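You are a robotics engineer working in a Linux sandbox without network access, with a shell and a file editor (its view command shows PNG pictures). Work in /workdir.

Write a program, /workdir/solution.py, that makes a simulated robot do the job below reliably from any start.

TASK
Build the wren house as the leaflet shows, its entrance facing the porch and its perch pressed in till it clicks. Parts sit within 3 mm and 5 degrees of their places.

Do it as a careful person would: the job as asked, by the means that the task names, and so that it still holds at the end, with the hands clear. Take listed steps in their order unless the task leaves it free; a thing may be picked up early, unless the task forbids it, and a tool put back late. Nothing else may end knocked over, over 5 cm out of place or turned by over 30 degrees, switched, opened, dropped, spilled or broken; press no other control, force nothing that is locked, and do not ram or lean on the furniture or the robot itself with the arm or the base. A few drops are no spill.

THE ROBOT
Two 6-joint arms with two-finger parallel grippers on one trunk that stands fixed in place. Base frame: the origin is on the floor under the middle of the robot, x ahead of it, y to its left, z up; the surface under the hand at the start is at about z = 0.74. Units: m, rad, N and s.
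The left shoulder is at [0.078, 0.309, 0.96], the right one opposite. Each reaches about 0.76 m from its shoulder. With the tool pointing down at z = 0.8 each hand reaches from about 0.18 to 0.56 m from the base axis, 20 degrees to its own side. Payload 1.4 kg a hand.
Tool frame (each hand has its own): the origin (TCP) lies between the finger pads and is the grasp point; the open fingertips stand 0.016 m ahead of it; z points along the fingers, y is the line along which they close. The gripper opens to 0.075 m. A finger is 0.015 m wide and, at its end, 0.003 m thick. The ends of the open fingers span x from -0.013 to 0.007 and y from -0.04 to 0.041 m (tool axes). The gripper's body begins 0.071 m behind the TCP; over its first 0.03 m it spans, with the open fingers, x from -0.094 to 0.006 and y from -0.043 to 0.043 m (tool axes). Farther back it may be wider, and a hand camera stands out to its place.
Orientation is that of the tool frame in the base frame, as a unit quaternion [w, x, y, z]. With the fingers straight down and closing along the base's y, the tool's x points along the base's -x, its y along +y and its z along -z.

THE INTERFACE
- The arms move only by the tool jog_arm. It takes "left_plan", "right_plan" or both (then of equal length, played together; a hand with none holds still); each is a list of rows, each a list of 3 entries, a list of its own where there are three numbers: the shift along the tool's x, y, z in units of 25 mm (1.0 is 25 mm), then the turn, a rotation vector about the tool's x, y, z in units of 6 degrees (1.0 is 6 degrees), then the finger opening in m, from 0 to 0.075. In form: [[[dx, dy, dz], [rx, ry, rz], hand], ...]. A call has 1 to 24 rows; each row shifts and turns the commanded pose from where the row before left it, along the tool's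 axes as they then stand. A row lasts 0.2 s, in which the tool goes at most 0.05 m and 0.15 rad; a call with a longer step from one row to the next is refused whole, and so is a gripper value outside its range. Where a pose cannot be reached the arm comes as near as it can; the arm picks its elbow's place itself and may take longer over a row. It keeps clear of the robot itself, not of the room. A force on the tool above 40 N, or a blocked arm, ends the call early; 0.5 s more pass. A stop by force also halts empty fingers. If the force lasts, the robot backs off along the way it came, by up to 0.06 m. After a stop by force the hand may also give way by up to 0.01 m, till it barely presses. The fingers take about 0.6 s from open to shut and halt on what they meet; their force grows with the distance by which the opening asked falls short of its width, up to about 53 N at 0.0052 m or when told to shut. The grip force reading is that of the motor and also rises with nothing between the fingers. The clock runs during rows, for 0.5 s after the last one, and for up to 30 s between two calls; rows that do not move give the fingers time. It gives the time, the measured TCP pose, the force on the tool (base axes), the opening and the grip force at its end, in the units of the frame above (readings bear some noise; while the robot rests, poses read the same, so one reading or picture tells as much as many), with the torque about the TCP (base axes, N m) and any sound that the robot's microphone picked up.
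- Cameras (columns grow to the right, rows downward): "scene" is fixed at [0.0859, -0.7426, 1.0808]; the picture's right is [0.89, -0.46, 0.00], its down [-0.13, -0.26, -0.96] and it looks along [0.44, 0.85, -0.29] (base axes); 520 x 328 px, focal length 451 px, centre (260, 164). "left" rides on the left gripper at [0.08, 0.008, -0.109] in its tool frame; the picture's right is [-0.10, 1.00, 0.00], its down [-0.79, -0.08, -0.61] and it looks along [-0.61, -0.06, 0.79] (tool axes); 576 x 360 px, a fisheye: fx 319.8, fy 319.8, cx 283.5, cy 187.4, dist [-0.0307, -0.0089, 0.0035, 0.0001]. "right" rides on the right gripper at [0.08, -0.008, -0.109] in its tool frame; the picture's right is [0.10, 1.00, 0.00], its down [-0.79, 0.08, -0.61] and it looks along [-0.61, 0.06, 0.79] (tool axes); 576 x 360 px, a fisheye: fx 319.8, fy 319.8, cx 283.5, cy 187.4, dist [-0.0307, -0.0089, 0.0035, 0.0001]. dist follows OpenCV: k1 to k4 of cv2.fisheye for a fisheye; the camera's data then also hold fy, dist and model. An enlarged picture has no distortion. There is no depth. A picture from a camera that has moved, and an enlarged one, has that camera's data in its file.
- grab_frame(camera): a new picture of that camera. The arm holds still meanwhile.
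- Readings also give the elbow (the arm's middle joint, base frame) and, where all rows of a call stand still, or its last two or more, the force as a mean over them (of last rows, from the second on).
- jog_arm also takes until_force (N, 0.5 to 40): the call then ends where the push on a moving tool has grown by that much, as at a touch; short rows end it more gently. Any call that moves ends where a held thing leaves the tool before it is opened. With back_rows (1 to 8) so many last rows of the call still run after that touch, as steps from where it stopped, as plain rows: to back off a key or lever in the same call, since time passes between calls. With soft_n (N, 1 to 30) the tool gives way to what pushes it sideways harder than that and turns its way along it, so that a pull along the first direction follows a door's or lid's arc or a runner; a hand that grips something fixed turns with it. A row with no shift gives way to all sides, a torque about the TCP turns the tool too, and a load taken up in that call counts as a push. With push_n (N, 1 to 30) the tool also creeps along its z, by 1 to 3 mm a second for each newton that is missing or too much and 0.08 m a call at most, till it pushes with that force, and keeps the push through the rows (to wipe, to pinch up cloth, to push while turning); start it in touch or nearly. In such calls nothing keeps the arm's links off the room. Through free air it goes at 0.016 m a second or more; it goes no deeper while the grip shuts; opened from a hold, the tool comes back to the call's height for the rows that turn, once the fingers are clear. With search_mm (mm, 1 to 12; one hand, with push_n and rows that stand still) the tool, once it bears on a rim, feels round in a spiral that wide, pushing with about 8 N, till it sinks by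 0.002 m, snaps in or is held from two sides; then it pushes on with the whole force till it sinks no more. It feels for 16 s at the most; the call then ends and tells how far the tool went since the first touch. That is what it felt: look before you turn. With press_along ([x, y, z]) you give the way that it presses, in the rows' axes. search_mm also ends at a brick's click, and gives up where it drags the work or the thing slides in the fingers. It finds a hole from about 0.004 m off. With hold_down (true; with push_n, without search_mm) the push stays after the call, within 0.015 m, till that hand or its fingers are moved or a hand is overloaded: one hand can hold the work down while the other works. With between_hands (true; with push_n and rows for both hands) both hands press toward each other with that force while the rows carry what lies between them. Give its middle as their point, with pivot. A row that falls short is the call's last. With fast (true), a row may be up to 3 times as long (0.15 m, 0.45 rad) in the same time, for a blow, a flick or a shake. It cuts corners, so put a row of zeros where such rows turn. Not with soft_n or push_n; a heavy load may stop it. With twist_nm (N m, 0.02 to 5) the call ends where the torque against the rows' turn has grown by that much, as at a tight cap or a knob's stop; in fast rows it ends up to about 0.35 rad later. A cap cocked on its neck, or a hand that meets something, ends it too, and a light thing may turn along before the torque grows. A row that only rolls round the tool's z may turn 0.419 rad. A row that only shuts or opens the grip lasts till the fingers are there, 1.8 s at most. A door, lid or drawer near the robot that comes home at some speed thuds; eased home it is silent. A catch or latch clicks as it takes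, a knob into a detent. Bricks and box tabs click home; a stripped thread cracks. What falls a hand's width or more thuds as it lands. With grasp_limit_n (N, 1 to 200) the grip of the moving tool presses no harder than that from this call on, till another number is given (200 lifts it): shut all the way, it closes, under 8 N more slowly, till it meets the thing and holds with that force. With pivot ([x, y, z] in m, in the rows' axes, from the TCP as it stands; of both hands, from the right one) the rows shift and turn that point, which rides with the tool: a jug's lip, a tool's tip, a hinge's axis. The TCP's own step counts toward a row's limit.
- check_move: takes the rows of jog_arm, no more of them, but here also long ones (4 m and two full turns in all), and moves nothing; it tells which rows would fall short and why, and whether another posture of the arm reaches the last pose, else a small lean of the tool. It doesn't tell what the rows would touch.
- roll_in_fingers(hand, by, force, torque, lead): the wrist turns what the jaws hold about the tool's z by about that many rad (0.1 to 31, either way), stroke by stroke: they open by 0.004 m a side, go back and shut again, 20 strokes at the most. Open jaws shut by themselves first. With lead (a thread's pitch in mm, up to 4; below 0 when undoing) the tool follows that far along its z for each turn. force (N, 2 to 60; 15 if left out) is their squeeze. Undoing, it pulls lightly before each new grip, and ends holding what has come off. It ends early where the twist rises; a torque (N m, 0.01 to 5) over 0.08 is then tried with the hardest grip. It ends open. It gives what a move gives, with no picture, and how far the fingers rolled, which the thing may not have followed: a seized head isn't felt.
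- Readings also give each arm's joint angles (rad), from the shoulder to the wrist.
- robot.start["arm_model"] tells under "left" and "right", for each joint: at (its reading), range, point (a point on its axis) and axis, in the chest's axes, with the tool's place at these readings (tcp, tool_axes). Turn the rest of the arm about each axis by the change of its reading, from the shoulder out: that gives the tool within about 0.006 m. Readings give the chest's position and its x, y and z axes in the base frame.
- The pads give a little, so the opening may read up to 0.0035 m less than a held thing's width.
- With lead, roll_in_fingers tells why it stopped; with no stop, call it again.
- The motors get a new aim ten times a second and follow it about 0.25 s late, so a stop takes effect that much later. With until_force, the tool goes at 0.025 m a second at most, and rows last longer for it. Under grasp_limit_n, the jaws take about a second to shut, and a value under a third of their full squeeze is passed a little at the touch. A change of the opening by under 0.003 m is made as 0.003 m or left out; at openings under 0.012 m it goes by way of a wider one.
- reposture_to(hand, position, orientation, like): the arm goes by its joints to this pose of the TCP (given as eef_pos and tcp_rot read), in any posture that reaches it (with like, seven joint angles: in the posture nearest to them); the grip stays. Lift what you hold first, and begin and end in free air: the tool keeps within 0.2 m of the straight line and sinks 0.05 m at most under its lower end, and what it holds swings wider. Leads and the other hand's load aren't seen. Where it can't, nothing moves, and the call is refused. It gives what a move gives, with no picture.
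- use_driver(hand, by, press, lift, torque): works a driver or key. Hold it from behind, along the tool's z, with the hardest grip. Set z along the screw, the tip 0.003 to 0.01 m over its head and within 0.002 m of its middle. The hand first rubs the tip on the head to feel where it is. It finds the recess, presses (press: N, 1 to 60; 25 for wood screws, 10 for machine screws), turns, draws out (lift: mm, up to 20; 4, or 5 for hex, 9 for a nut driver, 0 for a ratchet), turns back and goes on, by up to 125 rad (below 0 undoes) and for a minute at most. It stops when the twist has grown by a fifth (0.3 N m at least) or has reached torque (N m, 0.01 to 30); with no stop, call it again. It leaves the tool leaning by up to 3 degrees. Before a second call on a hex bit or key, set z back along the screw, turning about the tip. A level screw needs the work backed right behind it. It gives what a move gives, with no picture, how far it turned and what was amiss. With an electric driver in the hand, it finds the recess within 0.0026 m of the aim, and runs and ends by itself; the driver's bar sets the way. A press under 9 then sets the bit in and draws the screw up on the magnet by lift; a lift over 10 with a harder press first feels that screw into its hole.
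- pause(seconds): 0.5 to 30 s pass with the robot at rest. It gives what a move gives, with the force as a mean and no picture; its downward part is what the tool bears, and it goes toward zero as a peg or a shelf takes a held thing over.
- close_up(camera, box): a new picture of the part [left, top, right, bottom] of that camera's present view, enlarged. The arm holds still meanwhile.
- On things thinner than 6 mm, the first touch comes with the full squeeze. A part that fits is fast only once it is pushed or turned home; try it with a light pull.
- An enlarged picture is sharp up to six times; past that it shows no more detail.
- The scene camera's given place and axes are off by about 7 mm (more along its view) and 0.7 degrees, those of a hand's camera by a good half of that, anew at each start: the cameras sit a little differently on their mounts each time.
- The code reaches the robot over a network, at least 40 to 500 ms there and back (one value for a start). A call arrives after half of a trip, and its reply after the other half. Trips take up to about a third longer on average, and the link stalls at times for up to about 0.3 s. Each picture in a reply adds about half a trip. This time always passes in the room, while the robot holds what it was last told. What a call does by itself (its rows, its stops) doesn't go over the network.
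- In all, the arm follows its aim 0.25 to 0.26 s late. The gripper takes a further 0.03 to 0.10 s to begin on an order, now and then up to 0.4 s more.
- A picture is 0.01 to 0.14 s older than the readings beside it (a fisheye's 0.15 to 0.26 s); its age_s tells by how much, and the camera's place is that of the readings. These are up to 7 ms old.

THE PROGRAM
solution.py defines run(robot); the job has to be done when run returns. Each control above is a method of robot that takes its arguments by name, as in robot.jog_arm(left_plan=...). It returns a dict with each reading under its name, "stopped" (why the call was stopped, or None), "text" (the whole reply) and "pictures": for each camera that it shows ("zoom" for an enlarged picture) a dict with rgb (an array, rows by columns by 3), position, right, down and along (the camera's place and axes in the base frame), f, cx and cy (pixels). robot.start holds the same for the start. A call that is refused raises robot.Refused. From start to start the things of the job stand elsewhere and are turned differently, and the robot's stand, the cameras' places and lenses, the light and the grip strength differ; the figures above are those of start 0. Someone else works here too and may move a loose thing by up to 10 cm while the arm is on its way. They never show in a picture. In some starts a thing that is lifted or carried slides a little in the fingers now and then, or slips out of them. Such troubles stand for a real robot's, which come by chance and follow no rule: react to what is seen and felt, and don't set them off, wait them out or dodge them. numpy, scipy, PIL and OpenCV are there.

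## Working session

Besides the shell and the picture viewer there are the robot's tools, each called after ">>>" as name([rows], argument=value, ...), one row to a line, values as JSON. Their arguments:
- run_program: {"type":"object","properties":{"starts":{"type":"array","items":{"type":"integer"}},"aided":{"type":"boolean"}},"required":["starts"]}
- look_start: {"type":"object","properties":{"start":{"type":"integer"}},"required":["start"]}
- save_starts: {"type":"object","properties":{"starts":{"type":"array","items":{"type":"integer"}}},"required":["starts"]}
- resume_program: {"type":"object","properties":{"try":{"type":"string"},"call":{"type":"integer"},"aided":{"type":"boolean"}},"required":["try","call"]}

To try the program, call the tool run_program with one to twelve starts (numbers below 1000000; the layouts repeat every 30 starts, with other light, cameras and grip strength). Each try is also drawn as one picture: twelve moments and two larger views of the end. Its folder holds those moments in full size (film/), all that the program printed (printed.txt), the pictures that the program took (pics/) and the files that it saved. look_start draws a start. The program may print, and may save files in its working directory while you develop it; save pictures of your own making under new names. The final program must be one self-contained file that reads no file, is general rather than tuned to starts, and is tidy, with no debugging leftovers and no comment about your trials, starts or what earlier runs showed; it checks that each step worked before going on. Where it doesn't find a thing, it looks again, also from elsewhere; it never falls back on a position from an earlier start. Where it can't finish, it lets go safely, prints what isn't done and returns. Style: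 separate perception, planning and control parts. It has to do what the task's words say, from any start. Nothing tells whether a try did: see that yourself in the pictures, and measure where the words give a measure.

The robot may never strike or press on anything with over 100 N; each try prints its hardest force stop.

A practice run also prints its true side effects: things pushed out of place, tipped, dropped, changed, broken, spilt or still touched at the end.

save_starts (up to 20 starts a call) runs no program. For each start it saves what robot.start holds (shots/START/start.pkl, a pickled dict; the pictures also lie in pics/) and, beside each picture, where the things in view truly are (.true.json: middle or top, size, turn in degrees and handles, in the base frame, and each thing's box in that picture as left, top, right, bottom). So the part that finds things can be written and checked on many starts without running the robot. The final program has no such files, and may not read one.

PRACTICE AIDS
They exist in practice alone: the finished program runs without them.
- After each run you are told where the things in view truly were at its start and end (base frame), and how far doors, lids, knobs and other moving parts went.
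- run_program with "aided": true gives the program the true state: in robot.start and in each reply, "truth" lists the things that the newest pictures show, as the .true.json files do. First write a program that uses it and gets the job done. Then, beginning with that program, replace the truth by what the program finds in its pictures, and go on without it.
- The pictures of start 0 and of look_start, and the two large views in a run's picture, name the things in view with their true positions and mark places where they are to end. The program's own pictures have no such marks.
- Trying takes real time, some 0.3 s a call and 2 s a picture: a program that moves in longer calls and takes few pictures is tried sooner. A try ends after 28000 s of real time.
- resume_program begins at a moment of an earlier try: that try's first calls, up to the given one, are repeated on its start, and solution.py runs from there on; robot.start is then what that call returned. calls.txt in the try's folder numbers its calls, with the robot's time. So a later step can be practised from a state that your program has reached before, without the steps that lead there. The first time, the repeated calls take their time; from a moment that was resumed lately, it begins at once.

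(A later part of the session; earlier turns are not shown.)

```bash
cd /workdir/src; cat f_plan.py
```

```text
from d_scene import *

# ======================================================================================================================
# Planning: sites, grips and routes
# ======================================================================================================================

HOVER = 16.0
DETOUR, FAILURE = 4.0, 3.0
LIFT = shift(z=22)
PARKING = {"left": shift(245, 410, 1005) @ DOWN, "right": shift(245, -410, 1005) @ DOWN}
NEAR_SITES = np.array([SAME, shift(7, 7) @ turn("z", 3), shift(-7, 7) @ turn("z", -3), shift(y=-9)])
HAND_MARKS = np.array([(0, 0, 16), (80, 0, -110), (-90, 45, -80), (-90, -45, -80)]) * MM


class Setback(Exception):
    """A step cannot be planned, or did not work out."""


class Grip:
    """A hand, its tool's pose in the frame of the thing that it takes, the width held and the opening before."""

    def __init__(self, hand, shape, turned, index):
        grips = GRIPS[shape]
        self.hand, self.tool = hand, LIKE_TURNS[shape][turned] @ grips.tools[index]
        self.width, self.opening = grips.widths[index], grips.openings[index]


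class Fitting:
    """A held part and its seat, given in the floor's frame. Lengths along its way count in mm from the first touch."""

    def __init__(self, scene, part, seat):
        self.scene, self.part, self.seat = scene, part, seat
        way, self.guided, leads = WAYS[part.shape]
        self.way, self.leads = np.array(way), np.array(leads) * MM

    def tool(self, out, aside=SAME):
        """The tool's pose with the part so far out, and so displaced in the floor's frame."""
        return (self.scene.where(self.scene.house) @ aside @ self.seat @ drawn_out(self.part.shape, self.guided + out)
                @ inv(self.part.local))

    def offsets(self, aside=SAME):
        """How far the leading points are from where they are to end."""
        return apply(inv(self.scene.where(self.scene.house) @ aside @ self.seat) @ self.scene.where(self.part), self.leads) - self.leads

    def miss(self, aside=SAME):
        return np.linalg.norm(np.cross(self.offsets(aside), self.way), axis=1).max()

    def depth(self):
        return self.guided + (self.offsets() @ self.way).min() / MM

    def dithers(self):
        """Displacements across the way for one try after another."""
        u, v = (np.roll(self.way, k) @ self.seat[:3, :3].T for k in (1, 2))
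        return [SAME, SAME] + [shift(*w) for w in (u + v, -u - v, u - v, v - u, 2.2 * u, -2.2 * u, 2.2 * v, -2.2 * v)]


def travel(A, B):
    """How far the hand's farthest point moves between tool poses."""
    return np.linalg.norm(apply(A, HAND_MARKS) - apply(B, HAND_MARKS), axis=-1).max(-1)


def cheapest(costs):
    """The indices of the finite costs, the cheapest first."""
    order = np.argsort(costs, axis=None)[:np.isfinite(costs).sum()]
    return zip(*np.unravel_index(order, costs.shape))


def shortest_way(nodes, weights, free):
    """The shortest chain from nodes[0] to nodes[1] whose links are all free, or None. Links are tested as needed."""
    lengths, passed = np.linalg.norm((nodes[:, None] - nodes) * weights, axis=2) + 0.04, set()
    for _ in range(500):
        before, chain = dijkstra(lengths, indices=1, return_predecessors=True)[1], [0]
        if before[0] < 0:
            break
        while chain[-1] != 1:
            chain.append(before[chain[-1]])
        for link in zip(chain, chain[1:]):
            if link not in passed and not free(*nodes[list(link)]):
                lengths[link] = lengths[link[::-1]] = np.inf
                break
            passed.add(link)
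        else:
            return nodes[chain]
    return None


def flat_poses(rows, height):
    """Level poses at a height in mm, from rows of x, y and heading."""
    rows = np.atleast_2d(rows)
    T = np.tile(shift(z=height), (len(rows), 1, 1))
    T[:, :3, :3], T[:, :2, 3] = spin(2, rows[:, 2]), rows[:, :2]
    return T


def place_poses(shape, places):
    """In the floor's frame, each way for a part to sit in these places, and its pose when it hovers before them."""
    seats = np.array([place @ like for place in places for like in LIKE_TURNS[shape]])
    return seats, ASIDE.get(shape, SAME) @ seats @ drawn_out(shape, WAYS[shape][1] + HOVER)


def let_go(widths):
    """The opening that lets go of a thing of that width."""
    return np.minimum(widths + 14 * MM, 0.075)


class Hunt:
    """Spots on the bench, weighted by how likely it is that a missing thing is there."""

    def __init__(self, scene, thing):
        self.scene, self.thing = scene, thing
        grid = np.mgrid[0.2:0.68:0.03, -0.54:0.57:0.03].reshape(2, -1).T
        self.spots = np.array([(x, y, (scene.support((x, y, 0)) + 8) * MM) for x, y in grid])
        self.nearness = 1 / (1 + (cdist(grid, grid) / 0.05) ** 2) ** 2
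        last = next((near.local[:2, 3] for near in (thing, scene.tray) if near.local is not None), grid.mean(0))
        self.weights = 1 / (1 + (np.linalg.norm(grid - last, axis=1) / 0.08) ** 2) ** 2

    def next_spot(self):
        best = np.argmax(self.nearness @ self.weights)
        self.weights *= 1 - 0.5 * self.nearness[best]
        return self.spots[best]

    def searched(self, view):
        near = np.linalg.norm(self.spots - view.camera[:3, 3], axis=1) < 0.42
        self.weights[near & view.shows(self.spots, self.scene.blinds(view.hand, self.thing))] *= 0.25


class Planner:
    """Plans from what the scene holds. Costs grow near the joints' ends and near the shunned tool poses, at which
    work has failed; they are infinite for what cannot be done."""

    ROUTE_ROOM = 0.016

    def __init__(self, scene):
        self.scene, self.random = scene, np.random.default_rng(0)
        self.shunned = {hand: [] for hand in HANDS}

    # ---- reach and room

    def strain(self, hand, *stages):
        margin = np.min([self.scene.margin(hand, tools) for tools in stages], axis=0)
        return np.where(margin > 3, 4 / np.maximum(margin, 3), np.inf)

    def spheres(self, hand, tools, gaps):
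        links, radii = self.scene.arms[hand].spheres(self.scene.posture(hand, tools)[0])
        return np.concatenate([links[:, 2:], hand_centres(tools, gaps)], axis=1), np.r_[radii[2:], HAND_RADII]

    def room(self, hand, tools, gaps, bodies, load=None, other=None):
        """The least distance of an arm and its load from the bodies, the furniture and the other arm's spheres."""
        bodies = bodies + FURNITURE
        centres, radii = self.spheres(hand, tools, gaps)
        least = clearance(centres, radii, bodies)
        if load is not None:
            carried = tools @ load.local
            skin = apply(carried, load.shape.skin)
            small = np.vstack([apply(T, shape.skin) for shape, T in bodies if shape not in (TRAY, LEAFLET)])
            least = np.min([least, clearance(skin, 0, bodies), clearance(apply(inv(carried), small), 0, [(load.shape, SAME)])], axis=0)
            centres, radii = np.concatenate([centres, skin], axis=1), np.r_[radii, np.zeros(skin.shape[1])]
        if other is not None:
            points, sizes = other
            near = ((centres.min(1) < points.max(0) + 0.12) & (centres.max(1) > points.min(0) - 0.12)).all(1)
            for row in np.flatnonzero(near):
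                least[row] = min(least[row], (cdist(centres[row], points) - radii[:, None] - sizes).min())
        return least

    def other_arm(self, hand, tool=None):
        """The spheres of the arm that is not this hand's, as it stands or with its tool at that pose."""
        other = OTHER[hand]
        centres, radii = self.spheres(other, (self.scene.tool(other) if tool is None else tool)[None], self.scene.gap[other])
        return centres[0], radii

    def rate(self, hand, tools, hovers, gaps, bodies, other=None):
        """The costs of working at these tool poses, coming from those, with the fingers so far open."""
        costs = self.strain(hand, tools, hovers)
        rows = np.isfinite(costs)
        gaps = np.broadcast_to(gaps, costs.shape)[rows]
        room = np.minimum(*(self.room(hand, T[rows], gaps, bodies, other=other) for T in (shift(z=1.5) @ tools, hovers)))
        costs[rows] += np.where(room > 0, 1 - np.minimum(room / 0.006, 1), np.inf)
        for tool in self.shunned[hand]:
            costs += FAILURE * np.maximum(1 - travel(tools, tool) / 0.06, 0)
        return costs

    # ---- ways for an arm

    def route(self, hand, goal):
        """Joint readings between which an arm can go straight, from where it is to a pose of its tool."""
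        scene, load = self.scene, self.scene.load(hand)
        if scene.margin(hand, goal) < 1:
            raise Setback("the pose is out of reach")
        bodies, other = scene.bodies(load), self.other_arm(hand)
        ends = np.array([scene.q[hand], scene.angles(hand, goal)])
        end_tools = scene.tool(hand, ends)
        end_room = self.room(hand, end_tools, scene.gap[hand], bodies, load, other)

        def clear(q):
            tools = scene.tool(hand, q)
            need = (end_room - 0.0015 + 0.12 * travel(tools[:, None], end_tools)).min(1)
            return self.room(hand, tools, scene.gap[hand], bodies, load, other) >= np.minimum(need, self.ROUTE_ROOM)

        def free(a, b):
            way = travel(*(scene.tool(hand, np.linspace(a, b, 9))[k] for k in (slice(8), slice(1, 9)))).sum()
            q = np.linspace(a, b, 3 + int(way / 0.01))
            return clear(q[::4]).all() and clear(q).all()

        if free(*ends):
            return ends
        line = scene.tool(hand, np.linspace(*ends, 5))
        for spread in (0.04, 0.08, 0.14):
            scatter = self.random.normal(size=(400, 6)) * spread * [1, 1, 1, 3, 3, 5] + [0, 0, spread, 0, 0, 0]
            tools = [shift(z=z) @ T for z in (30, 60, 100, 150) for T in line]
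            tools += [pose(rot(x[3:]) @ T[:3, :3], T[:3, 3] + x[:3]) for x, T in zip(scatter, self.random.choice(line, 400))]
            q = scene.angles(hand, np.array(tools)[scene.margin(hand, np.array(tools)) > 3])
            way = shortest_way(np.vstack([ends, q[clear(q)][:70]]), [0.4, 0.35, 0.3, 0.2, 0.2, 0.1], free)
            if way is not None:
                return way
        raise Setback("there is no free route")

    def way_out(self, hand, tool, gap, ways=None, load=None, other=None):
        """The end of the best short straight way from a tool pose in a tight spot into the open, and the room there."""
        bodies, lengths = self.scene.bodies(load), np.arange(0, 81, 4) * MM
        if ways is None:
            up, level = np.array([0, 0, 1.0]), np.cross(tool[:3, 1], (0, 0, 1))
            ways = [up, -tool[:3, 2], unit(up - tool[:3, 2]), unit(up + 2 * level), unit(up - 2 * level)]
        options = []
        for k, way in enumerate(ways):
            tools = np.array([pose(None, np.multiply(way, length)) @ tool for length in lengths])
            room = self.room(hand, tools, gap, bodies, load, other)
            good = (self.scene.margin(hand, tools) > 2) & ((room > min(room[0] - 0.001, 0)) | (load is not None))
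            if load is None:
                room = np.minimum(room, self.room(hand, tools, 0.0, bodies))
            count = 1 + np.logical_and.accumulate(good[1:]).sum()
            options += zip((room - 0.03 * lengths - 0.0007 * k)[:count], tools, room)
        return max(options, key=lambda option: option[0])[1:]

    def way_off(self, thing):
        """The direction in which to take a thing away: out of a socket that it is in, else up."""
        T = self.scene.where(thing)
        for socket in self.scene.sockets(thing):
            if np.linalg.norm((T - socket)[:3, 3]) < 0.025 and T[:3, :3] @ WAYS[thing.shape][0] @ socket[:3, :3] @ WAYS[thing.shape][0] > 0.9:
                return -socket[:3, :3] @ WAYS[thing.shape][0]
        return np.array([0, 0, 1.0])

    def viewpoints(self, hand, point):
        """Tool poses at which a hand's camera has a point before it, from different sides, the handiest first."""
        scene, load = self.scene, self.scene.load(hand)
        aims = np.array([pose(None, -apply(scene.mounts[hand], distance * unit((aside, -0.28, 1))))
                         for distance in (0.28, 0.35, 0.43) for aside in (-0.35, 0, 0.35)])
        tools = np.concatenate([pose(None, point) @ turn("z", heading) @ DOWN @ turn("y", tilt) @ aims
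                                for heading in range(0, 360, 20) for tilt in (-30, -15, 0, 15)])
        eyes = (tools @ scene.mounts[hand])[:, :3, 3] - point
        costs = self.strain(hand, tools) + travel(tools, scene.tool(hand)) + 3 * np.linalg.norm(eyes, axis=1)
        rows, (centres, radii) = np.isfinite(costs), self.other_arm(hand)
        room = self.room(hand, tools[rows], scene.gap[hand], scene.bodies(load), load, (centres, radii + 0.02))
        costs[rows] += np.where(room > self.ROUTE_ROOM + 0.002, 0, np.inf)
        chosen, sides = [], unit(eyes)
        for k, in cheapest(costs):
            if (sides[chosen] @ sides[k] < np.cos(np.radians(14))).all():
                chosen.append(k)
        return tools[chosen]

    def witnesses(self, hand, part):
        """Poses from which a free hand's camera tells how a part stands to the house, the most telling first."""
        scene, (way, _, leads) = self.scene, WAYS[part.shape]
        leads, across = np.array(leads) * MM, np.eye(3) - np.outer(way, way)
        known = np.linalg.inv(doubt(2, 1.5)) + 0.3 * scene.promise(OTHER[hand], scene.tool(OTHER[hand]), part)

        def scatter(tool):
            covariance = np.linalg.inv(known + scene.promise(hand, tool, part))
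            slopes = [across @ carry_over(pose(None, lead))[:3] for lead in leads]
            return np.sqrt(max(np.trace(J @ covariance @ J.T) for J in slopes))

        tools = self.viewpoints(hand, apply(scene.where(part), leads.mean(0)))[:30]
        return tools[np.argsort([scatter(tool) * (1 + 0.01 * k) for k, tool in enumerate(tools)])]

    # ---- taking and placing

    def picking(self, hand, shape, T, bodies):
        """For each like turn and grip, the cost of taking a part that lies at T."""
        grips = GRIPS[shape]
        tools = T @ LIKE_TURNS[shape][:, None] @ grips.tools
        return self.rate(hand, tools, LIFT @ tools, grips.openings, bodies) + grips.costs

    def placing(self, hand, part, places, tools, widths):
        """For each seat in these places and each of these grips, the cost of putting a part in."""
        house, (seats, hovers) = self.scene.where(self.scene.house), place_poses(part.shape, places)
        return self.rate(hand, house @ seats[:, None] @ tools, house @ hovers[:, None] @ tools, let_go(widths),
                         self.scene.bodies(part))

    def place_costs(self, part, place):
        """For each hand and grip, the cost of putting a part into a place."""
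        grips = GRIPS[part.shape]
        return np.array([self.placing(hand, part, [place], grips.tools, grips.widths).min(0) for hand in HANDS])

    def seat(self, part, place):
        """The best seat in a place for a part as it is held, in the floor's frame, or None."""
        costs = self.placing(part.on, part, [place], inv(part.local)[None], self.scene.gap[part.on])
        return place_poses(part.shape, [place])[0][np.argmin(costs)] if costs.min() < 3 * FAILURE else None

    def errand(self, shape):
        """The loose part of that shape to take next, its place, and a grip: one that can put it in, if there is
        one, else one that can lay it down for such a grip. None if there is neither."""
        scene, grips, places = self.scene, GRIPS[shape], self.scene.free_places(shape)
        loose = [part for part in scene.parts if part.shape is shape and part.on is not scene.house and not part.missing]
        takes = [np.array([self.picking(hand, shape, scene.where(part), scene.bodies(part)) for hand in HANDS]) for part in loose]
        puts = [self.place_costs(loose[0], place) for place in places]
        table = np.array([[min((take + put[:, None]).min(), take.min() + put.min() + DETOUR, 99) for put in puts] for take in takes])
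        order = min(permutations(range(len(places)), len(loose)), key=lambda order: table[range(len(loose)), order].sum())
        k = np.argmin(table[range(len(loose)), order])
        part, place, take, put = loose[k], places[order[k]], takes[k], puts[order[k]]
        for direct, costs in ((True, take + put[:, None]), (False, take)):
            for arm, turned, index in list(cheapest(costs))[:25]:
                grip = Grip(HANDS[arm], shape, turned, index)
                if (self.way_out(grip.hand, scene.where(part) @ grip.tool, grip.opening)[1] > 0.005
                        and (direct or self.stopover(part, put, grip.hand, grips.tools[index], grip.width) is not None)):
                    return part, place, grip
        return None

    def open_spots(self, shape, rest, margin, bodies, step, degrees):
        """Poses in which a shape would lie, as rest does, on the bench or the tray with a margin all round."""
        scene = self.scene
        corners = np.vstack([apply(scene.where(thing), np.vstack(thing.shape.corners)) for thing in (scene.rack, scene.tray)])
        lo, hi = corners.min(0), corners.max(0)
        grid = np.mgrid[lo[0]:hi[0]:step, lo[1]:hi[1]:step, 0:6.28:np.radians(degrees)].reshape(3, -1).T
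        spots = flat_poses(grid, 0) @ rest
        spots[:, 2, 3] += [(BENCH if shape is FLOOR else scene.support(p)) * MM for p in spots[:, :3, 3]]
        edges = ConvexHull(corners[:, :2]).equations
        skin = apply(spots, shape.skin[::2])
        inside = (skin[..., :2] @ edges[:, :2].T + edges[:, 2]).max((1, 2)) < (0.03 if shape is FLOOR else -margin)
        spots, skin = spots[inside], skin[inside]
        if shape is not FLOOR:
            rim = clearance(skin, 0, [body for body in bodies if body[0] is BORDER], margin) >= margin / 2
            spots, skin, bodies = spots[rim], skin[rim], [body for body in bodies if body[0] not in (TRAY, BORDER)]
        return spots[clearance(skin, 0, bodies, margin) >= margin]

    def stopover(self, part, put, hand, tool, width):
        """Where a part that a hand holds so is best laid down to be taken anew, given its place_costs; or None."""
        shape, grips, bodies = part.shape, GRIPS[part.shape], self.scene.bodies(part)
        rest, likes = RESTS[shape][0], LIKE_TURNS[shape]
        spots = self.open_spots(shape, rest, 0.025, bodies, 0.035, 30)

        def depths(tools, gaps):
            """For each like turn and each grip, how far the hand would reach below the surface."""
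            centres = hand_centres((rest @ likes[:, None] @ tools).reshape(-1, 4, 4), np.tile(gaps, len(likes)))
            return (HAND_RADII - centres[..., 2]).max(1).reshape(len(likes), -1)

        def strains(arm, tools, fit):
            tools, costs = spots[:, None] @ (likes[:, None] @ tools)[fit], np.full((len(spots),) + fit.shape, np.inf)
            costs[:, fit] = self.strain(arm, tools, LIFT @ tools)
            return costs

        put, depth, fit = dict(zip(HANDS, put)), depths(tool[None], [let_go(width)]), depths(grips.tools, grips.openings) < 0.001
        onward = np.min([(strains(arm, grips.tools, fit) + grips.costs + put[arm]).min((1, 2)) for arm in HANDS], axis=0)
        onward += 2 * np.linalg.norm(spots[:, :3, 3] - self.scene.where(part)[:3, 3], axis=1)
        costs = strains(hand, tool[None], depth < 0.005) + 200 * np.maximum(depth, 0) + onward[:, None, None]
        for k, turned, _ in list(cheapest(costs))[:30]:
            T = pose(None, (0, 0, max(depth[turned, 0], 0))) @ spots[k] @ likes[turned]
            if (np.isfinite(self.rate(hand, (T @ tool)[None], (LIFT @ T @ tool)[None], let_go(width), bodies)).all()
                    and any(np.isfinite(self.picking(arm, shape, spots[k], bodies) + put[arm]).any() for arm in HANDS)):
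                return T
        return None

    def backing_costs(self, hand, house, bodies, other=None):
        tools, hovers = (house @ shift(y=back) @ BACKINGS for back in (5, 25))
        return self.rate(OTHER[hand], tools, hovers, 0.0, bodies, other) + 1 + BACKINGS[:, 1, 2]

    def backing(self, hand, tool):
        """In the floor's frame, the best pose for the other hand to back the house while this one is at tool."""
        costs = self.backing_costs(hand, self.scene.where(self.scene.house), self.scene.bodies(), self.other_arm(OTHER[hand], tool))
        if not np.isfinite(costs).any():
            raise Setback("the other hand cannot back the house")
        return BACKINGS[np.argmin(costs)]

    # ---- the house's site

    def steps_left(self):
        """For each shape with loose parts, and each of its free places: the tool poses, in the floor's frame, that put
        a part in and hover before that; the openings after; for each hand and part the costs of getting those grips."""
        scene, steps = self.scene, {}
        for shape in PLACES:
            grips, later = GRIPS[shape], LEAFLET_ORDER[LEAFLET_ORDER.index(shape):]
            loose = [part for part in scene.parts if part.shape is shape and part.on is not scene.house]
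            gone = [part for part in scene.parts if part.shape not in later]
            takes = np.array([[np.zeros(len(grips.costs)) if part.missing else
                               self.picking(hand, shape, scene.where(part), scene.bodies(part, scene.house, *gone)).min(0)
                               for part in loose] for hand in HANDS])
            for place in scene.free_places(shape):
                tools, hovers = ((T[:, None] @ grips.tools).reshape(-1, 4, 4) for T in place_poses(shape, [place]))
                index = np.arange(len(tools)) % len(grips.tools)
                built = [body for body in finished_house(*later[later.count(shape):]) if body[1] is not place]
                keep = clearance(hand_centres(tools, let_go(grips.widths[index])), HAND_RADII, built) > 0.001
                keep &= (hand_centres(tools, 0.0)[..., 2] - HAND_RADII).min(1) > -0.018
                getting = np.minimum(takes, DETOUR * (3 if shape in BOARDS else 1) + grips.costs)
                steps.setdefault(shape, []).append((tools[keep], hovers[keep], let_go(grips.widths[index[keep]]), getting[..., index[keep]]))
        return steps

    def site_costs(self, sites, steps, thorough):
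        """For each pose of the floor, the cost of these steps; unless thorough, with no regard to what is in the way."""
        scene, total = self.scene, np.zeros(len(sites))
        bodies = scene.bodies(scene.house, *scene.parts)
        for shape, places in steps.items():
            table = []
            for tools, hovers, gaps, getting in places:
                tools, hovers, row = sites[:, None] @ tools, sites[:, None] @ hovers, []
                for hand, gets in zip(HANDS, getting):
                    put = self.rate(hand, tools, hovers, gaps, bodies) if thorough else self.strain(hand, tools, hovers)
                    if shape is PERCH and thorough:
                        put += self.backing_costs(hand, sites[:, None], bodies).min(1, keepdims=True)
                    row.append((put + gets[:, None]).min(2))
                table.append(np.min(row, axis=0))
            total += np.min([sum(costs[k] for costs, k in zip(table, order)) for order in permutations(range(len(table)))], axis=0)
        return total

    def sites(self):
        """Poses for the floor from which the house can be built, even if it ends a little off them, the best first.
        None stands for staying put."""
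        scene, steps = self.scene, self.steps_left()
        now, bodies = scene.where(scene.house), scene.bodies(scene.house)
        sites = self.open_spots(FLOOR, RESTS[FLOOR][0], 0.018, bodies, 0.025, 15)
        sites = np.concatenate([now[None], sites[clearance(apply(sites, (0, 0, 0.1))[:, :1], 0.12, FURNITURE[:1]) > 0]])
        moves = np.array([0] + [0.6 + apart(now, site)[0] / 400 + apart(now, site)[1] / 300 for site in sites[1:]])
        bounds, costs = self.site_costs(sites, steps, False) + moves, np.full(len(sites), np.inf)
        order = [k for k, in cheapest(bounds)]
        for first in range(0, len(order), 20):
            rows = order[first:first + 20]
            if bounds[rows[0]] > np.sort(costs)[min(2, len(costs) - 1)]:
                break
            near = self.site_costs((sites[rows] @ NEAR_SITES[:, None]).reshape(-1, 4, 4), steps, True).reshape(-1, len(rows))
            costs[rows] = np.minimum(near, near[0] + 6).mean(0) + moves[rows]
        return [sites[k] if k else None for k, in cheapest(costs)]

    def can_build(self):
        """Whether the steps that are left can be done with the house where it is."""
        return np.isfinite(self.site_costs(self.scene.where(self.scene.house)[None], self.steps_left(), True)[0])

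    def slide(self, site):
        """A grip on the floor, and poses along which it slides the floor toward a site: all the way, if one can."""
        scene = self.scene
        now, bodies, grips = scene.where(scene.house), scene.bodies(scene.house), GRIPS[FLOOR]
        start, change = np.r_[now[:2, 3], np.arctan2(now[1, 0], now[0, 0])], rotvec(inv(now) @ site)[2]
        ends = np.array([start, np.r_[site[:2, 3], start[2] + change]])

        def room(rows):
            return clearance(apply(flat_poses(rows, BENCH + 18), FLOOR.skin), 0, bodies)

        def steps(a, b):
            return np.linspace(a, b, 2 + int(np.linalg.norm((b - a) * [1, 1, 0.12]) / 0.008))

        def free(a, b):
            rows = steps(a, b)
            return (room(rows) >= np.minimum(0.01, room(start) - 0.001 + 0.1 * np.linalg.norm((rows - start) * [1, 1, 0.1], axis=1))).all()

        rows = start + self.random.random((300, 1)) * (ends[1] - start) + self.random.normal(size=(300, 3)) * [0.03, 0.04, 0.3]
        way = shortest_way(np.vstack([ends, rows[room(rows) > 0.012][:60]]), [1, 1, 0.1], free)
        if way is None:
            raise Setback("there is no free way for the floor")
        path = flat_poses(np.vstack([steps(a, b)[1:] for a, b in zip(way, way[1:])]), BENCH + 18)
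        options = []
        for hand in HANDS:
            standing = [body for body in scene.bodies() if body[0] is not FLOOR]
            take = self.picking(hand, FLOOR, now, standing)[0]
            tools = path[:, None] @ grips.tools
            along = np.maximum.accumulate(self.rate(hand, tools, LIFT @ tools, grips.openings, bodies))
            for index in np.flatnonzero(np.isfinite(take + along[0])):
                count = np.isfinite(along[:, index]).sum()
                options.append((-count, take[index] + along[count - 1, index], hand, index))
        if not options:
            raise Setback("no hand can take the floor")
        count, _, hand, index = min(options)
        return Grip(hand, FLOOR, 0, index), path[:-count]
```

```bash
cd /workdir/src; cat g_control.py d_scene.py
```

```text
from f_plan import *

# ======================================================================================================================
# Control: the arms, the fingers and the cameras
# ======================================================================================================================

OPEN, SHUT = 0.075, 0.0
FINGER_BOX = [118, 60, 458, 330]


def read_pose(reply, hand):
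    w, x, y, z = reply[hand + "_tcp_rot"]
    return pose(Rotation.from_quat([x, y, z, w]).as_matrix(), reply[hand + "_eef_pos"])


class Drive:
    """The lost motion in an arm's joints: friction holds a motor back from its command, and play a link from its
    motor, whose angle is read."""

    FRICTION = np.radians([0.05, 0.17, 0.08, 0.23, 0.3, 0.22])
    PLAY = np.radians([0.15, 0.04, 0.01, 0.01, 0.04, 0.03])

    def __init__(self, reading):
        self.reading, self.drag, self.slack = reading, np.zeros(6), np.zeros(6)

    @property
    def angles(self):
        return self.reading - self.slack

    def steps(self, path):
        """The steps of the command that take the links along a path of angles."""
        steps, lost = np.diff(np.vstack([self.angles, path]), axis=0), self.drag + self.slack
        for step in steps:
            more = (np.sign(step) * (self.FRICTION + self.PLAY) - lost) * np.minimum(np.abs(step) / np.radians(0.04), 1)
            lost += more
            step += more
        return steps

    def note(self, reading, steps=()):
        """Takes in a reading and the steps that the command has made since the last one."""
        motions = np.zeros((len(steps) + 1, 6))
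        for motion, step in zip(motions, steps):
            drag = np.clip(self.drag + step, -self.FRICTION, self.FRICTION)
            motion[:], self.drag = step - (drag - self.drag), drag
        surplus, shares = reading - self.reading - motions.sum(0), np.abs(motions) + 1e-9
        for motion in motions + surplus * shares / shares.sum(0):
            self.slack = np.clip(self.slack + motion, -self.PLAY, self.PLAY)
        self.reading, self.drag = reading, np.clip(self.drag - surplus / 2, -self.FRICTION, self.FRICTION)


class Control:
    """Talks to the robot and passes its readings on to the scene. The poses that it is given are true ones."""

    def __init__(self, robot):
        self.robot, start = robot, robot.start
        self.mounts = {hand: inv(read_pose(start, hand)) @ camera_of(start["pictures"][hand]) for hand in HANDS}
        lenses = {hand: View(start["pictures"][hand], (0, 0), hand, None, OPEN) for hand in HANDS}
        self.scene = Scene({hand: Kinematics(start, hand) for hand in HANDS}, self.mounts, lenses)
        self.first_pictures = {hand: [start["pictures"][hand]] for hand in HANDS}
        self.casts = {}
        self.openings = {hand: float(np.clip(start[hand + "_finger_gap"], SHUT, OPEN)) for hand in HANDS}
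        self.drives = {hand: Drive(self.scene.arms[hand].inverse(read_pose(start, hand))[0]) for hand in HANDS}
        self._note(start, {})

    def _note(self, reply, steps):
        self.reply = reply
        for hand, drive in self.drives.items():
            drive.note(self.scene.arms[hand].inverse(read_pose(reply, hand))[0], steps.get(hand, ()))
            if reply.get("stopped"):
                drive.drag[:] = 0
            self.scene.arm_moved(hand, drive.angles)
            self.scene.gap[hand] = max(reply[hand + "_finger_gap"], 0.0)

    def jog(self, commands, **options):
        """One call, which takes the command of each hand named from the first of its joint angles through the others."""
        plans = {}
        for hand, angles in commands.items():
            tools = self.scene.arms[hand].forward(angles)
            twists = np.array([twist_of(step) for step in inv(tools[:-1]) @ tools[1:]]).round(7)
            plans[hand + "_plan"] = [[(x[:3] / 0.025).tolist(), (x[3:] / np.radians(6)).tolist(), self.openings[hand]] for x in twists]
        try:
            reply = self.robot.jog_arm(**plans, **options)
        except self.robot.Refused as refusal:
            raise Setback(f"a move was refused: {refusal}")
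        self._note(reply, {} if reply["stopped"] else {hand: np.diff(angles, axis=0) for hand, angles in commands.items()})
        self._check_loads()
        return not reply["stopped"]

    def _play(self, hand, path, **options):
        """Takes an arm along a path of joint angles, one set for each row; tells whether it ran through."""
        drive = self.drives[hand]
        steps = drive.steps(path)
        return all(self.jog({hand: np.cumsum(np.vstack([drive.reading, steps[first:first + 24]]), axis=0)}, **options)
                   for first in range(0, len(steps), 24))

    def _check_loads(self):
        for hand in HANDS:
            load = self.scene.load(hand)
            if load is not None and self.openings[hand] == SHUT and self.scene.gap[hand] < 0.003:
                self.scene.drop(load)
                raise Setback(f"the {load.shape.name} slipped out of the fingers")

    def follow(self, hand, way):
        """Goes along a route, easing into and out of each of its legs."""
        arm, path = self.scene.arms[hand], []
        longest = np.array([0.03 if self.scene.load(hand) else 0.04, 0.13])
        for a, b in zip(way, way[1:]):
            tools = arm.forward(np.linspace(a, b, 13))
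            steps = np.array([twist_of(step) for step in inv(tools[:-1]) @ tools[1:]]).reshape(-1, 2, 3)
            rows = 12 * (np.linalg.norm(steps, axis=2) / longest).max()
            count = np.arange(1, int(np.ceil(rows)) + 3)
            shares = np.minimum(np.minimum(count, count[::-1]), 3)
            path += list(a + np.cumsum(shares)[:, None] / shares.sum() * (b - a))
        if not self._play(hand, path + path[-1:]):
            raise Setback(f"the {hand} arm was stopped on its way: {self.reply['stopped']}")

    def line(self, hand, tools, step):
        """Joint readings on straight lines through these poses of a tool, at most step apart."""
        now = self.scene.tool(hand)
        poses = []
        for T in tools:
            poses += list(between(now, T, int(max(travel(now, T) / step, apart(now, T)[1] / 6)) + 1))
            now = T
        if self.scene.margin(hand, np.array(poses)).min() < 0.3:
            raise Setback("a straight move is out of reach")
        return self.scene.angles(hand, np.array(poses))

    def move(self, hand, *tools, step=0.012, **options):
        """Goes straight to one pose after another; tells whether nothing stopped it."""
        path = list(self.line(hand, tools, step))
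        return self._play(hand, path + path[-1:], **options)

    def settle(self, hand, tool, miss, tolerance):
        """Goes straight to a pose and corrects till miss() is within the tolerance, or nearly so after some tries."""
        for count in range(10):
            if not self.move(hand, tool) or self.told("out of reach"):
                raise Setback(f"the {hand} hand does not get to where it should")
            if miss() < tolerance * (1 + count ** 2 / 30):
                break

    def told(self, *words):
        """Whether the last reply holds one of these words."""
        return any(word in self.reply["text"] for word in words)

    def fingers(self, hand, opening):
        opening = float(min(opening, OPEN))
        if opening != self.openings[hand]:
            self.openings[hand] = opening
            self._play(hand, [self.scene.q[hand]])

    def box_round(self, hand, points):
        """The part of a hand's picture that shows these points, or None if that is most of it."""
        lens = self.scene.lenses[hand]
        pixels = lens.project(apply(inv(self.scene.tool(hand) @ self.scene.mounts[hand]), points))
        half = np.maximum((pixels.max(0) - pixels.min(0)).max() / 2 + 30, 90)
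        if 2 * half > lens.size[1] - 20:
            return None
        middle = np.clip((pixels.max(0) + pixels.min(0)) / 2, half, lens.size - half)
        return [int(v) for v in np.r_[middle - half, middle + half]]

    def look(self, hand, box=None):
        """A view from a hand's camera, whole or of that box."""
        reply = self.robot.grab_frame(camera=hand) if box is None else self.robot.close_up(camera=hand, box=box)
        picture = reply["pictures"][hand if box is None else "zoom"]
        if len(self.first_pictures[hand]) < 4:
            self.first_pictures[hand].append(picture)
            self.casts[hand] = colour_cast(self.first_pictures[hand])
        self.drives[hand].note(self.scene.arms[hand].inverse(camera_of(picture) @ inv(self.mounts[hand]))[0])
        self.scene.arm_moved(hand, self.drives[hand].angles)
        return View(picture, self.casts[hand], hand, self.scene.q[hand], self.scene.gap[hand])


class Squeeze:
    """Hands that push by the softness of their joints, each at a point of its tool's frame and in a direction."""

    def __init__(self, control, pushes):
        self.control, self.newtons, self.snapped = control, 0, False
        self.rests = {hand: control.drives[hand].reading for hand in pushes}
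        self.gives = {hand: control.scene.arms[hand].give(self.rests[hand], *push) for hand, push in pushes.items()}

    def to(self, newtons):
        """Changes the force smoothly. A stop ends the push."""
        if newtons != self.newtons:
            forces = np.r_[np.linspace(self.newtons, newtons, 2 + abs(newtons - self.newtons) // 3), newtons, newtons]
            ran = self.control.jog({hand: rest + np.outer(forces, self.gives[hand]) for hand, rest in self.rests.items()})
            self.newtons, self.snapped = newtons * ran, self.snapped or self.control.told("snap", "click")
from c_vision import *
from e_reach import *

# ======================================================================================================================
# Perception: where the things and the hands truly are
# ======================================================================================================================


SLIPS = [shift(z=11 + slid) @ turn("y", turned) @ shift(z=-11) for slid in (0, 8) for turned in (-24, -10, 10, 24)]


class Thing:
    """A thing of the job. local is its pose in the frame of what it is on: None, another thing, or a hand's name.

    A missing thing is no longer at that pose, or has not been found yet.
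    """

    def __init__(self, shape, on=None, local=None):
        self.shape, self.on, self.local, self.missing, self.rows = shape, on, local, local is None, None

    @property
    def held(self):
        return self.on in HANDS


class Scene:
    """One Kalman filter for the errors of both arms' readings and for the poses of the things.

    An arm's error has five parts: joint offsets, sag under the arm's weight, a small wander that is forgotten as
    the arm moves on, a shift of its base, and a twist of its tool.
    """

    OFFSET, SAG, WANDER, BASE, TOOL = slice(0, 6), slice(6, 12), slice(12, 18), slice(18, 21), slice(21, 27)
    USUAL_SAG = np.radians([0, 0.1, 0.15, 1.0, 1.0, 0])
    ARM_DOUBT = np.r_[np.radians([1.5, 1.5, 1.5, 2.5, 2.5, 2.5]), np.radians([0, 0.15, 0.2, 0.6, 0.6, 0]),
                      np.radians([0.06, 0.06, 0.08, 0.15, 0.15, 0.15]), np.array([2, 2, 4]) * MM,
                      np.array([1.5, 1.5, 1.5]) * MM, np.radians([0.4, 0.4, 0.4])]
    SIGHT_DOUBT = doubt(0.15, 0.08)
    SURPRISE = 40.0

    def __init__(self, arms, mounts, lenses):
        self.arms, self.mounts, self.lenses = arms, dict(mounts), lenses
        self.house, self.rack, self.tray, self.leaflet = (Thing(shape) for shape in (FLOOR, RACK, TRAY, LEAFLET))
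        self.parts = [Thing(shape, self.rack, slot) for shape, slot in RACK_SLOTS]
        self.parts += [Thing(shape) for shape in (PANEL, PANEL, BEAM, PERCH)]
        self.things = [self.house, self.rack, self.tray, self.leaflet] + self.parts
        self.things += [Thing(BLOCK, self.tray, BLOCK_SPOT), Thing(BORDER, self.tray, SAME)]
        size = len(self.ARM_DOUBT)
        self.arm_rows = {hand: np.arange(size) + k * size for k, hand in enumerate(HANDS)}
        for k, thing in enumerate(self.things):
            thing.rows = np.arange(6) + 2 * size + 6 * k
        self.covariance = np.diag(np.r_[self.ARM_DOUBT, self.ARM_DOUBT, np.ones(6 * len(self.things))] ** 2)
        self.errors = {hand: np.zeros(size) for hand in HANDS}
        for errors in self.errors.values():
            errors[self.SAG] = self.USUAL_SAG
        self.q, self.gap = {}, {}

    # ---- the arms

    def bias(self, hand, q):
        e = self.errors[hand]
        return e[self.OFFSET] + e[self.WANDER] + e[self.SAG] * self.arms[hand].sag(q)

    def tool(self, hand, q=None):
        """The true pose of a tool when its joints read q."""
        q, e = self.q[hand] if q is None else q, self.errors[hand]
        return pose(None, e[self.BASE]) @ self.arms[hand].forward(q + self.bias(hand, q)) @ twist(e[self.TOOL])

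    def posture(self, hand, tools):
        e = self.errors[hand]
        return self.arms[hand].inverse(pose(None, -e[self.BASE]) @ tools @ inv(twist(e[self.TOOL])))

    def angles(self, hand, tools):
        """The readings at which a tool truly has these poses."""
        true = self.posture(hand, tools)[0]
        return true - self.bias(hand, true - self.bias(hand, true))

    def margin(self, hand, tools):
        """About how many degrees these poses of a tool leave to the ends of its arm's joints."""
        arm, (true, bend) = self.arms[hand], self.posture(hand, tools)
        read = true - self.bias(hand, Kinematics.WORKING)
        return np.degrees(np.min([arm.margin(read), arm.margin(true) + 0.03, bend], axis=0))

    def arm_moved(self, hand, q):
        if hand in self.q:
            kept = np.exp(-np.linalg.norm(q - self.q[hand]) / 0.4)
            rows = self.arm_rows[hand][self.WANDER]
            self.errors[hand][self.WANDER] *= kept
            self.covariance[rows] *= kept
            self.covariance[:, rows] *= kept
            self.covariance[rows, rows] += (1 - kept ** 2) * self.ARM_DOUBT[self.WANDER] ** 2
        self.q[hand] = q

    def _tool_slopes(self, hand):
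        """How the twist of a tool changes with each of its arm's errors."""
        q, arm = self.q[hand], self.arms[hand]
        true = q + self.bias(hand, q)
        T = arm.forward(true)
        joints = np.array([twist_of(D) for D in inv(T) @ arm.forward(true + 1e-6 * np.eye(6))]).T / 1e-6
        return np.c_[joints, joints * arm.sag(q), joints, np.r_[T[:3, :3].T, np.zeros((3, 3))], np.eye(6)]

    def place_views(self, views):
        for view in views:
            view.tool = self.tool(view.hand, view.q)
            view.camera = view.tool @ self.mounts[view.hand]

    def find_fingers(self, view):
        """Measures how a camera sits on its hand from a picture of the open fingers; tells whether that worked."""
        group, given = [(view.fingers, SAME)], inv(self.mounts[view.hand])
        view.camera, view.tool = SAME, None
        fit = Fit([view], group, align_by_colour(view, group, given, 5.5), doubt(8, 0.4), reach=24, prior=given)
< truncated lines 298-349 >
...l near the pose grip in its frame, and squared it between them."""
        off = twist_of(inv(self.tool(hand)) @ self.where(thing) @ grip) * [1, 0, 1, 0, 1, 0]
        self.put(thing, hand, self.tool(hand) @ twist(off) @ inv(grip), np.zeros((6, 6)))
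        self.loosen_load(hand, 0.7)

    def loosen_house(self, mm):
        """Allows for the house's having been pushed by about so many mm."""
        self.covariance[np.ix_(self.house.rows, self.house.rows)] += doubt((mm, mm, 0), (0, 0, mm / 2))

    def loosen_load(self, hand, across=0.2):
        """Allows for a load's having slid and turned between the pads, and a little across them."""
        load = self.load(hand)
        C = carry_over(load.local)
        self.covariance[np.ix_(load.rows, load.rows)] += C @ doubt((1.2, across, 1.2), (across, 2, across)) @ C.T

    def _sight_slopes(self, hand, thing):
        """How a thing's twist, as a hand's camera sees it, changes with each number in the filter."""
        H = np.zeros((6, len(self.covariance)))
        H[:, thing.rows] = np.eye(6)
        T = self.where(thing)
        for arm, sign in ((hand, -1), (thing.on, 1)):
            if arm in HANDS:
                H[:, self.arm_rows[arm]] += sign * carry_over(inv(self.tool(arm)) @ T) @ self._tool_slopes(arm)
        return H

    def sight_doubt(self, hand, thing):
        H = self._sight_slopes(hand, thing)
        return H @ self.covariance @ H.T + self.SIGHT_DOUBT

    def _weigh(self, hand, thing, fit):
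        """The twist from a thing's expected pose to its likeliest one after a fit, and how surprising that is."""
        stiffness = np.linalg.inv(self.sight_doubt(hand, thing))
        seen = twist_of(inv(self.where(thing)) @ fit.pose)
        x = np.linalg.solve(stiffness + fit.information, fit.information @ seen + fit.pull)
        return x, x @ stiffness @ x + (x - seen) @ fit.information @ (x - seen) - 2 * fit.pull @ (x - seen)

    def _update(self, hand, thing, fit):
        H, stiffness = self._sight_slopes(hand, thing), np.linalg.inv(self.sight_doubt(hand, thing))
        gain = self.covariance @ H.T @ stiffness
        change = gain @ self._weigh(hand, thing, fit)[0]
        self.covariance -= gain @ (np.linalg.inv(stiffness) - np.linalg.inv(stiffness + fit.information)) @ gain.T
        self.covariance = (self.covariance + self.covariance.T) / 2
        for arm in HANDS:
            self.errors[arm] += change[self.arm_rows[arm]]
        for other in self.things:
            if other.local is not None and self.root(other) is other:
                other.local = other.local @ twist(change[other.rows])

    def _accept(self, hand, thing, fit):
        """Takes a fit into the filter: as the thing where it was, else as lying elsewhere, else as at any angle."""
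        if not thing.missing and self._weigh(hand, thing, fit)[1] < self.SURPRISE:
            return self._update(hand, thing, fit)
        T = None if thing.held else self.resting_pose(thing, fit.pose)
        if T is not None:
            self.put(thing, None, T, level_doubt(T, (30, 30, 0.3), (0.15, 0.15, 15)))
        if T is None or self._weigh(hand, thing, fit)[1] > self.SURPRISE:
            self.put(thing, thing.on, fit.pose, doubt(10, 6))
        self._update(hand, thing, fit)

    def support(self, point):
        """The height in mm of what lies under a point: the house's floor, the tray, the rack or the bench."""
        for thing in (self.house, self.tray, self.rack):
            if thing.local is not None and not thing.held:
                local = apply(inv(thing.local), point)
                tops = [c[:, 2].max() for c in thing.shape.corners if ((local > c.min(0)) & (local < c.max(0)))[:2].all()]
                if tops:
                    return BENCH + (RESTS[thing.shape][0][2, 3] + max(tops)) / MM
        return TRAY_TOP if self.tray.local is None else BENCH

    def free_places(self, shape):
        taken = [part.local[:3, 3] for part in self.parts if part.on is self.house and part.shape is shape]
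        return [place for place in PLACES[shape] if not any(np.allclose(place[:3, 3], spot) for spot in taken)]

    def sockets(self, thing):
        """The poses in which a part could sit in the rack, in its block or in the house."""
        if thing not in self.parts:
            return []
        filled = [part.local for part in self.parts if part.on is self.rack]
        sockets = [(self.house, place) for place in self.free_places(thing.shape)]
        sockets += [(self.rack, slot) for shape, slot in RACK_SLOTS if shape is thing.shape and not any(slot is T for T in filled)]
        sockets += [(self.tray, BLOCK_SPOT @ IN_BLOCK)] * (thing.shape is PERCH)
        return [self.where(base) @ T for base, T in sockets if not base.missing]

    def resting_pose(self, thing, T):
        """The pose near T in which a thing would sit in a socket or lie squarely on what is under it, if there is one."""
        for socket in self.sockets(thing):
            if max(apart(socket, T)) < 5:
                return socket
        for rest in RESTS[thing.shape]:
            up = T[:3, :3] @ rest[2, :3]
            if thing.shape is PERCH:
                up = np.cross(T[:3, 0], np.cross((0, 0, 1), T[:3, 0]))
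            if up[2] > np.cos(np.radians(10)):
                height = self.support(apply(T, thing.shape.middle)) if thing in self.parts else BENCH
                return pose(rot(np.cross(up, [0, 0, 1])) @ T[:3, :3], np.r_[T[:2, 3], rest[2, 3] + height * MM])
        return None

    def _fit(self, views, thing, guess, covariance):
        lever = thing.shape.radius * np.sqrt(np.trace(covariance[3:, 3:]))
        pixels = np.sqrt(np.trace(covariance[:3, :3]) + lever ** 2) * views[0].f[0] / np.linalg.norm(
            apply(guess, thing.shape.middle) - views[0].camera[:3, 3])
        return Fit(views, self.group(thing), guess, covariance, self.blinds(views[0].hand, thing), np.clip(2 * pixels, 7, 24))

    def blinds(self, hand, thing):
        """The bodies that may hide a thing from a hand's camera, but for that hand itself."""
        other = OTHER[hand]
        tool, (_, joints, axes) = self.tool(other), self.arms[other].links(self.q[other] + self.bias(other, self.q[other]))
        return self.bodies(thing) + [(hand_shape(round(self.gap[other], 3)), tool), (WRIST, tool), (FOREARM, pose(axes[1], joints[2]))]

    def promise(self, hand, tool, part):
        """The information on a part's pose against the house that a hand's camera would give from a tool pose."""
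        lens = self.lenses[hand]
        lens.tool, lens.camera, lens.fingers = tool, tool @ self.mounts[hand], hand_shape(round(self.gap[hand], 3))
        of_part, of_house = (np.linalg.inv(Outline(lens, self.group(thing), self.where(thing), self.blinds(hand, thing)).promise()
                                           + np.linalg.inv(doubt(20, 20))) for thing in (part, self.house))
        C = carry_over(inv(self.where(self.house)) @ self.where(part))
        return np.linalg.inv(of_part + C @ of_house @ C.T + self.SIGHT_DOUBT)

    def _begin(self, views):
        self.arm_moved(views[0].hand, views[0].q)
        self.place_views(views)

    def sight(self, views, thing, twins=False):
        """Measures a thing near where it is expected, in views from one camera pose. Gives the fit, or None."""
        thing = self.root(thing)
        if thing.missing:
            return None
        self._begin(views)
        hand, expected = views[0].hand, self.where(thing)
        slack = doubt(1.5, 1) if thing.held else level_doubt(expected, (2, 2, 0.3), (0.2, 0.2, 1.5))
        covariance = self.sight_doubt(hand, thing) + slack
        guesses = [expected] + (twin_poses(thing.shape, expected) if twins else [])
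        fit = best_fit(self._fit(views, thing, guess, covariance) for guess in guesses)
        if fit.share < 0.75:
            guesses = [align_by_colour(views[0], self.group(thing), expected, 12, self.blinds(hand, thing))]
            guesses += [self.tool(thing.on) @ slip @ thing.local for slip in SLIPS if thing.held and fit.share < 0.6]
            other = best_fit(self._fit(views, thing, guess, covariance + doubt(3, 3)) for guess in guesses)
            fit = best_fit([fit, other]) if other.share > fit.share + 0.1 else fit
        vague = np.trace(covariance[:3, :3]) > (6 * MM) ** 2 and not thing.held
        oddness = 1 if vague else np.clip(self._weigh(hand, thing, fit)[1] / 15 - 1, 0, 1)
        if fit.share < 0.45 + oddness * (0.15 if fit.count > 150 else 0.3) or fit.count < 25 + 20 * oddness:
            return None
        self._accept(hand, thing, fit)
        return fit

    def _lying(self, view, thing, rests):
        """The best good fit of a thing anywhere in a view, lying in one of these ways, or None."""
        group = self.group(thing)
        anchor, S = group[-1] if thing is self.rack else group[0]
        alike = (anchor.main_colour, "orange") if anchor is PERCH else (anchor.main_colour,)
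        known = [(shape, T) for shape, T in self.bodies(thing) if shape.main_colour in alike or shape is LEAFLET]
        step, guesses, masked = anchor.radius / 10, [], view.covered(known)
        solid = [body for body in known if body[0] is not BORDER]
        for rest in rests:
            rest = shift(z=BENCH if thing in (self.house, self.rack) else TRAY_TOP - 3) @ rest
            middle = apply(rest @ S, anchor.middle)
            spots = coloured_spots(view, anchor.main_colour, middle[2], step, masked)
            if anchor is PERCH:
                spots = spots[cdist(spots, [near.local[:2, 3] for near in (thing, self.tray) if near.local is not None]).min(1) < 0.25]
            if len(spots) > 12:
                rest = pose(None, -middle * [1, 1, 0]) @ rest
                headings = np.arange(0, 180 if thing.shape in (FLOOR, PANEL, BEAM) else 360, 12)
                guesses += guess_poses([view], group, rest, spots, headings, step, 6 if anchor is PERCH else 3, solid)
        fits = [self._fit([view], thing, T, level_doubt(T, (1.5 * step / MM, 1.5 * step / MM, 6), (2, 2, 8))) for T in guesses]
        fit = best_fit(fit for fit in fits if view.filling(anchor, fit.pose @ S, masked) > 0.35)
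        if fit is None or fit.share < 0.4:
            return None
        fit = best_fit([fit] + [self._fit([view], thing, T, level_doubt(T, 6, (2, 2, 4))) for T in twin_poses(thing.shape, fit.pose)])
        contour = (~Outline(view, group, fit.pose, whole=True).crease).sum()
        return fit if fit.share > 0.65 and fit.count > 0.45 * contour else None

    def _seated(self, view, thing, socket):
        """The fit of a part in one of its sockets, if that is a good one; else None.

        The perch is hard to tell from its block, but the block shows a dark hole without it.
        """
        fit = self._fit([view], thing, socket, doubt(2, 1.5))
        if thing.shape is not PERCH or socket[2, 0] > -0.9:
            return fit if fit.share > 0.75 and fit.count > 40 else None
        top = apply(socket, np.mgrid[0:1, -12:13:3, -12:13:3].reshape(3, -1).T * MM)
        light = sample(view.rgb, view.project(apply(inv(view.camera), top))[None])[0].max(1)
        return fit if view.shows(top, self.bodies(thing)).all() and light.min() > 0.4 * np.median(light) and fit.share > 0.5 else None

    def search(self, views, thing, rests, sockets=()):
        """Looks for a thing in each of the views: in these sockets, then all over, lying in one of these ways.
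        Gives the best fit, or None."""
        self.place_views(views)
        fit = (best_fit(self._seated(view, thing, socket) for view in views for socket in sockets)
               or best_fit(self._lying(view, thing, rests) for view in views))
        if fit is not None:
            self._begin([fit.outlines[0].view])
            self._accept(fit.outlines[0].view.hand, thing, fit)
        return fit

    def search_wide(self, views, thing, middle, spread, headings, step):
        """Looks for the tray or the leaflet round a spot, in views from several poses, none of which may show all of it."""
        self.place_views(views)
        spots = middle + np.mgrid[-spread:spread:step, -spread:spread:step].reshape(2, -1).T
        guesses = guess_poses(views, [(thing.shape, SAME)], shift(z=BENCH) @ RESTS[thing.shape][0], spots,
                              range(*headings, 6), step, 3, self.bodies(thing))
        fits = [Fit(views, self.group(thing), G, level_doubt(G, (15, 15, 1), (0.3, 0.3, 5)), self.bodies(thing), reach=24)
                for T in guesses for G in [T] + twin_poses(thing.shape, T)]
        fit = max(fits, key=lambda f: f.count, default=None)
        if fit is None or fit.share < 0.3 or fit.count < 30:
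            return None
        self.put(thing, None, fit.pose, level_doubt(fit.pose, (3, 3, 0.5), (0.2, 0.2, 1)))
        return fit

    def take_stock(self, views):
        """Finds all the things in views from several poses: first those that show how the arms err."""
        present, roof = dict(self.q), [part for part in self.parts if part.shape in (PANEL, BEAM)]
        left, right = ([view for view in views if view.hand == hand] for hand in HANDS)

        def measure(thing, first):
            fit = self.search(first, thing, RESTS[thing.shape][:1]) if thing.missing else None
            for view in first + [view for view in views if view not in first]:
                if fit is None or view is not fit.outlines[0].view:
                    self.sight([view], thing)

        measure(self.house, right + left)
        measure(self.rack, left)
        for part in roof:
            measure(part, right)
        spots = [part.local[:2, 3] for part in roof if not part.missing]
        if spots and self.tray.missing:
            self.search_wide(right, self.tray, np.mean(spots, axis=0), 0.12, (0, 180), 0.012)
        if self.leaflet.missing:
            self.search_wide(views, self.leaflet, np.array([0.66, 0.05]), 0.26, (-120, -59), 0.02)
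        if not self.tray.missing:
            measure(self.tray, right)
            perch = self.parts[-1]
            if perch.missing:
                self.search(right, perch, RESTS[PERCH], self.sockets(perch)[-1:])
        for hand, q in present.items():
            self.arm_moved(hand, q)


def best_fit(fits):
    return max((fit for fit in fits if fit is not None), key=lambda fit: fit.merit, default=None)


def level_doubt(T, mm, degrees):
    """doubt, with the figures given along the base's axes, for a thing at T."""
    turned = np.kron(np.eye(2), T[:3, :3].T)
    return turned @ doubt(mm, degrees) @ turned.T


def twin_poses(shape, T):
    """The poses in which a shape looks much, but not quite, as at T."""
    middle = pose(None, shape.middle)
    turns = {FLOOR: (90, 180, 270), PANEL: (180,), PERCH: (180,), TRAY: (180,)}.get(shape, ())
    return [T @ middle @ turn("z", a) @ inv(middle) for a in turns]
```

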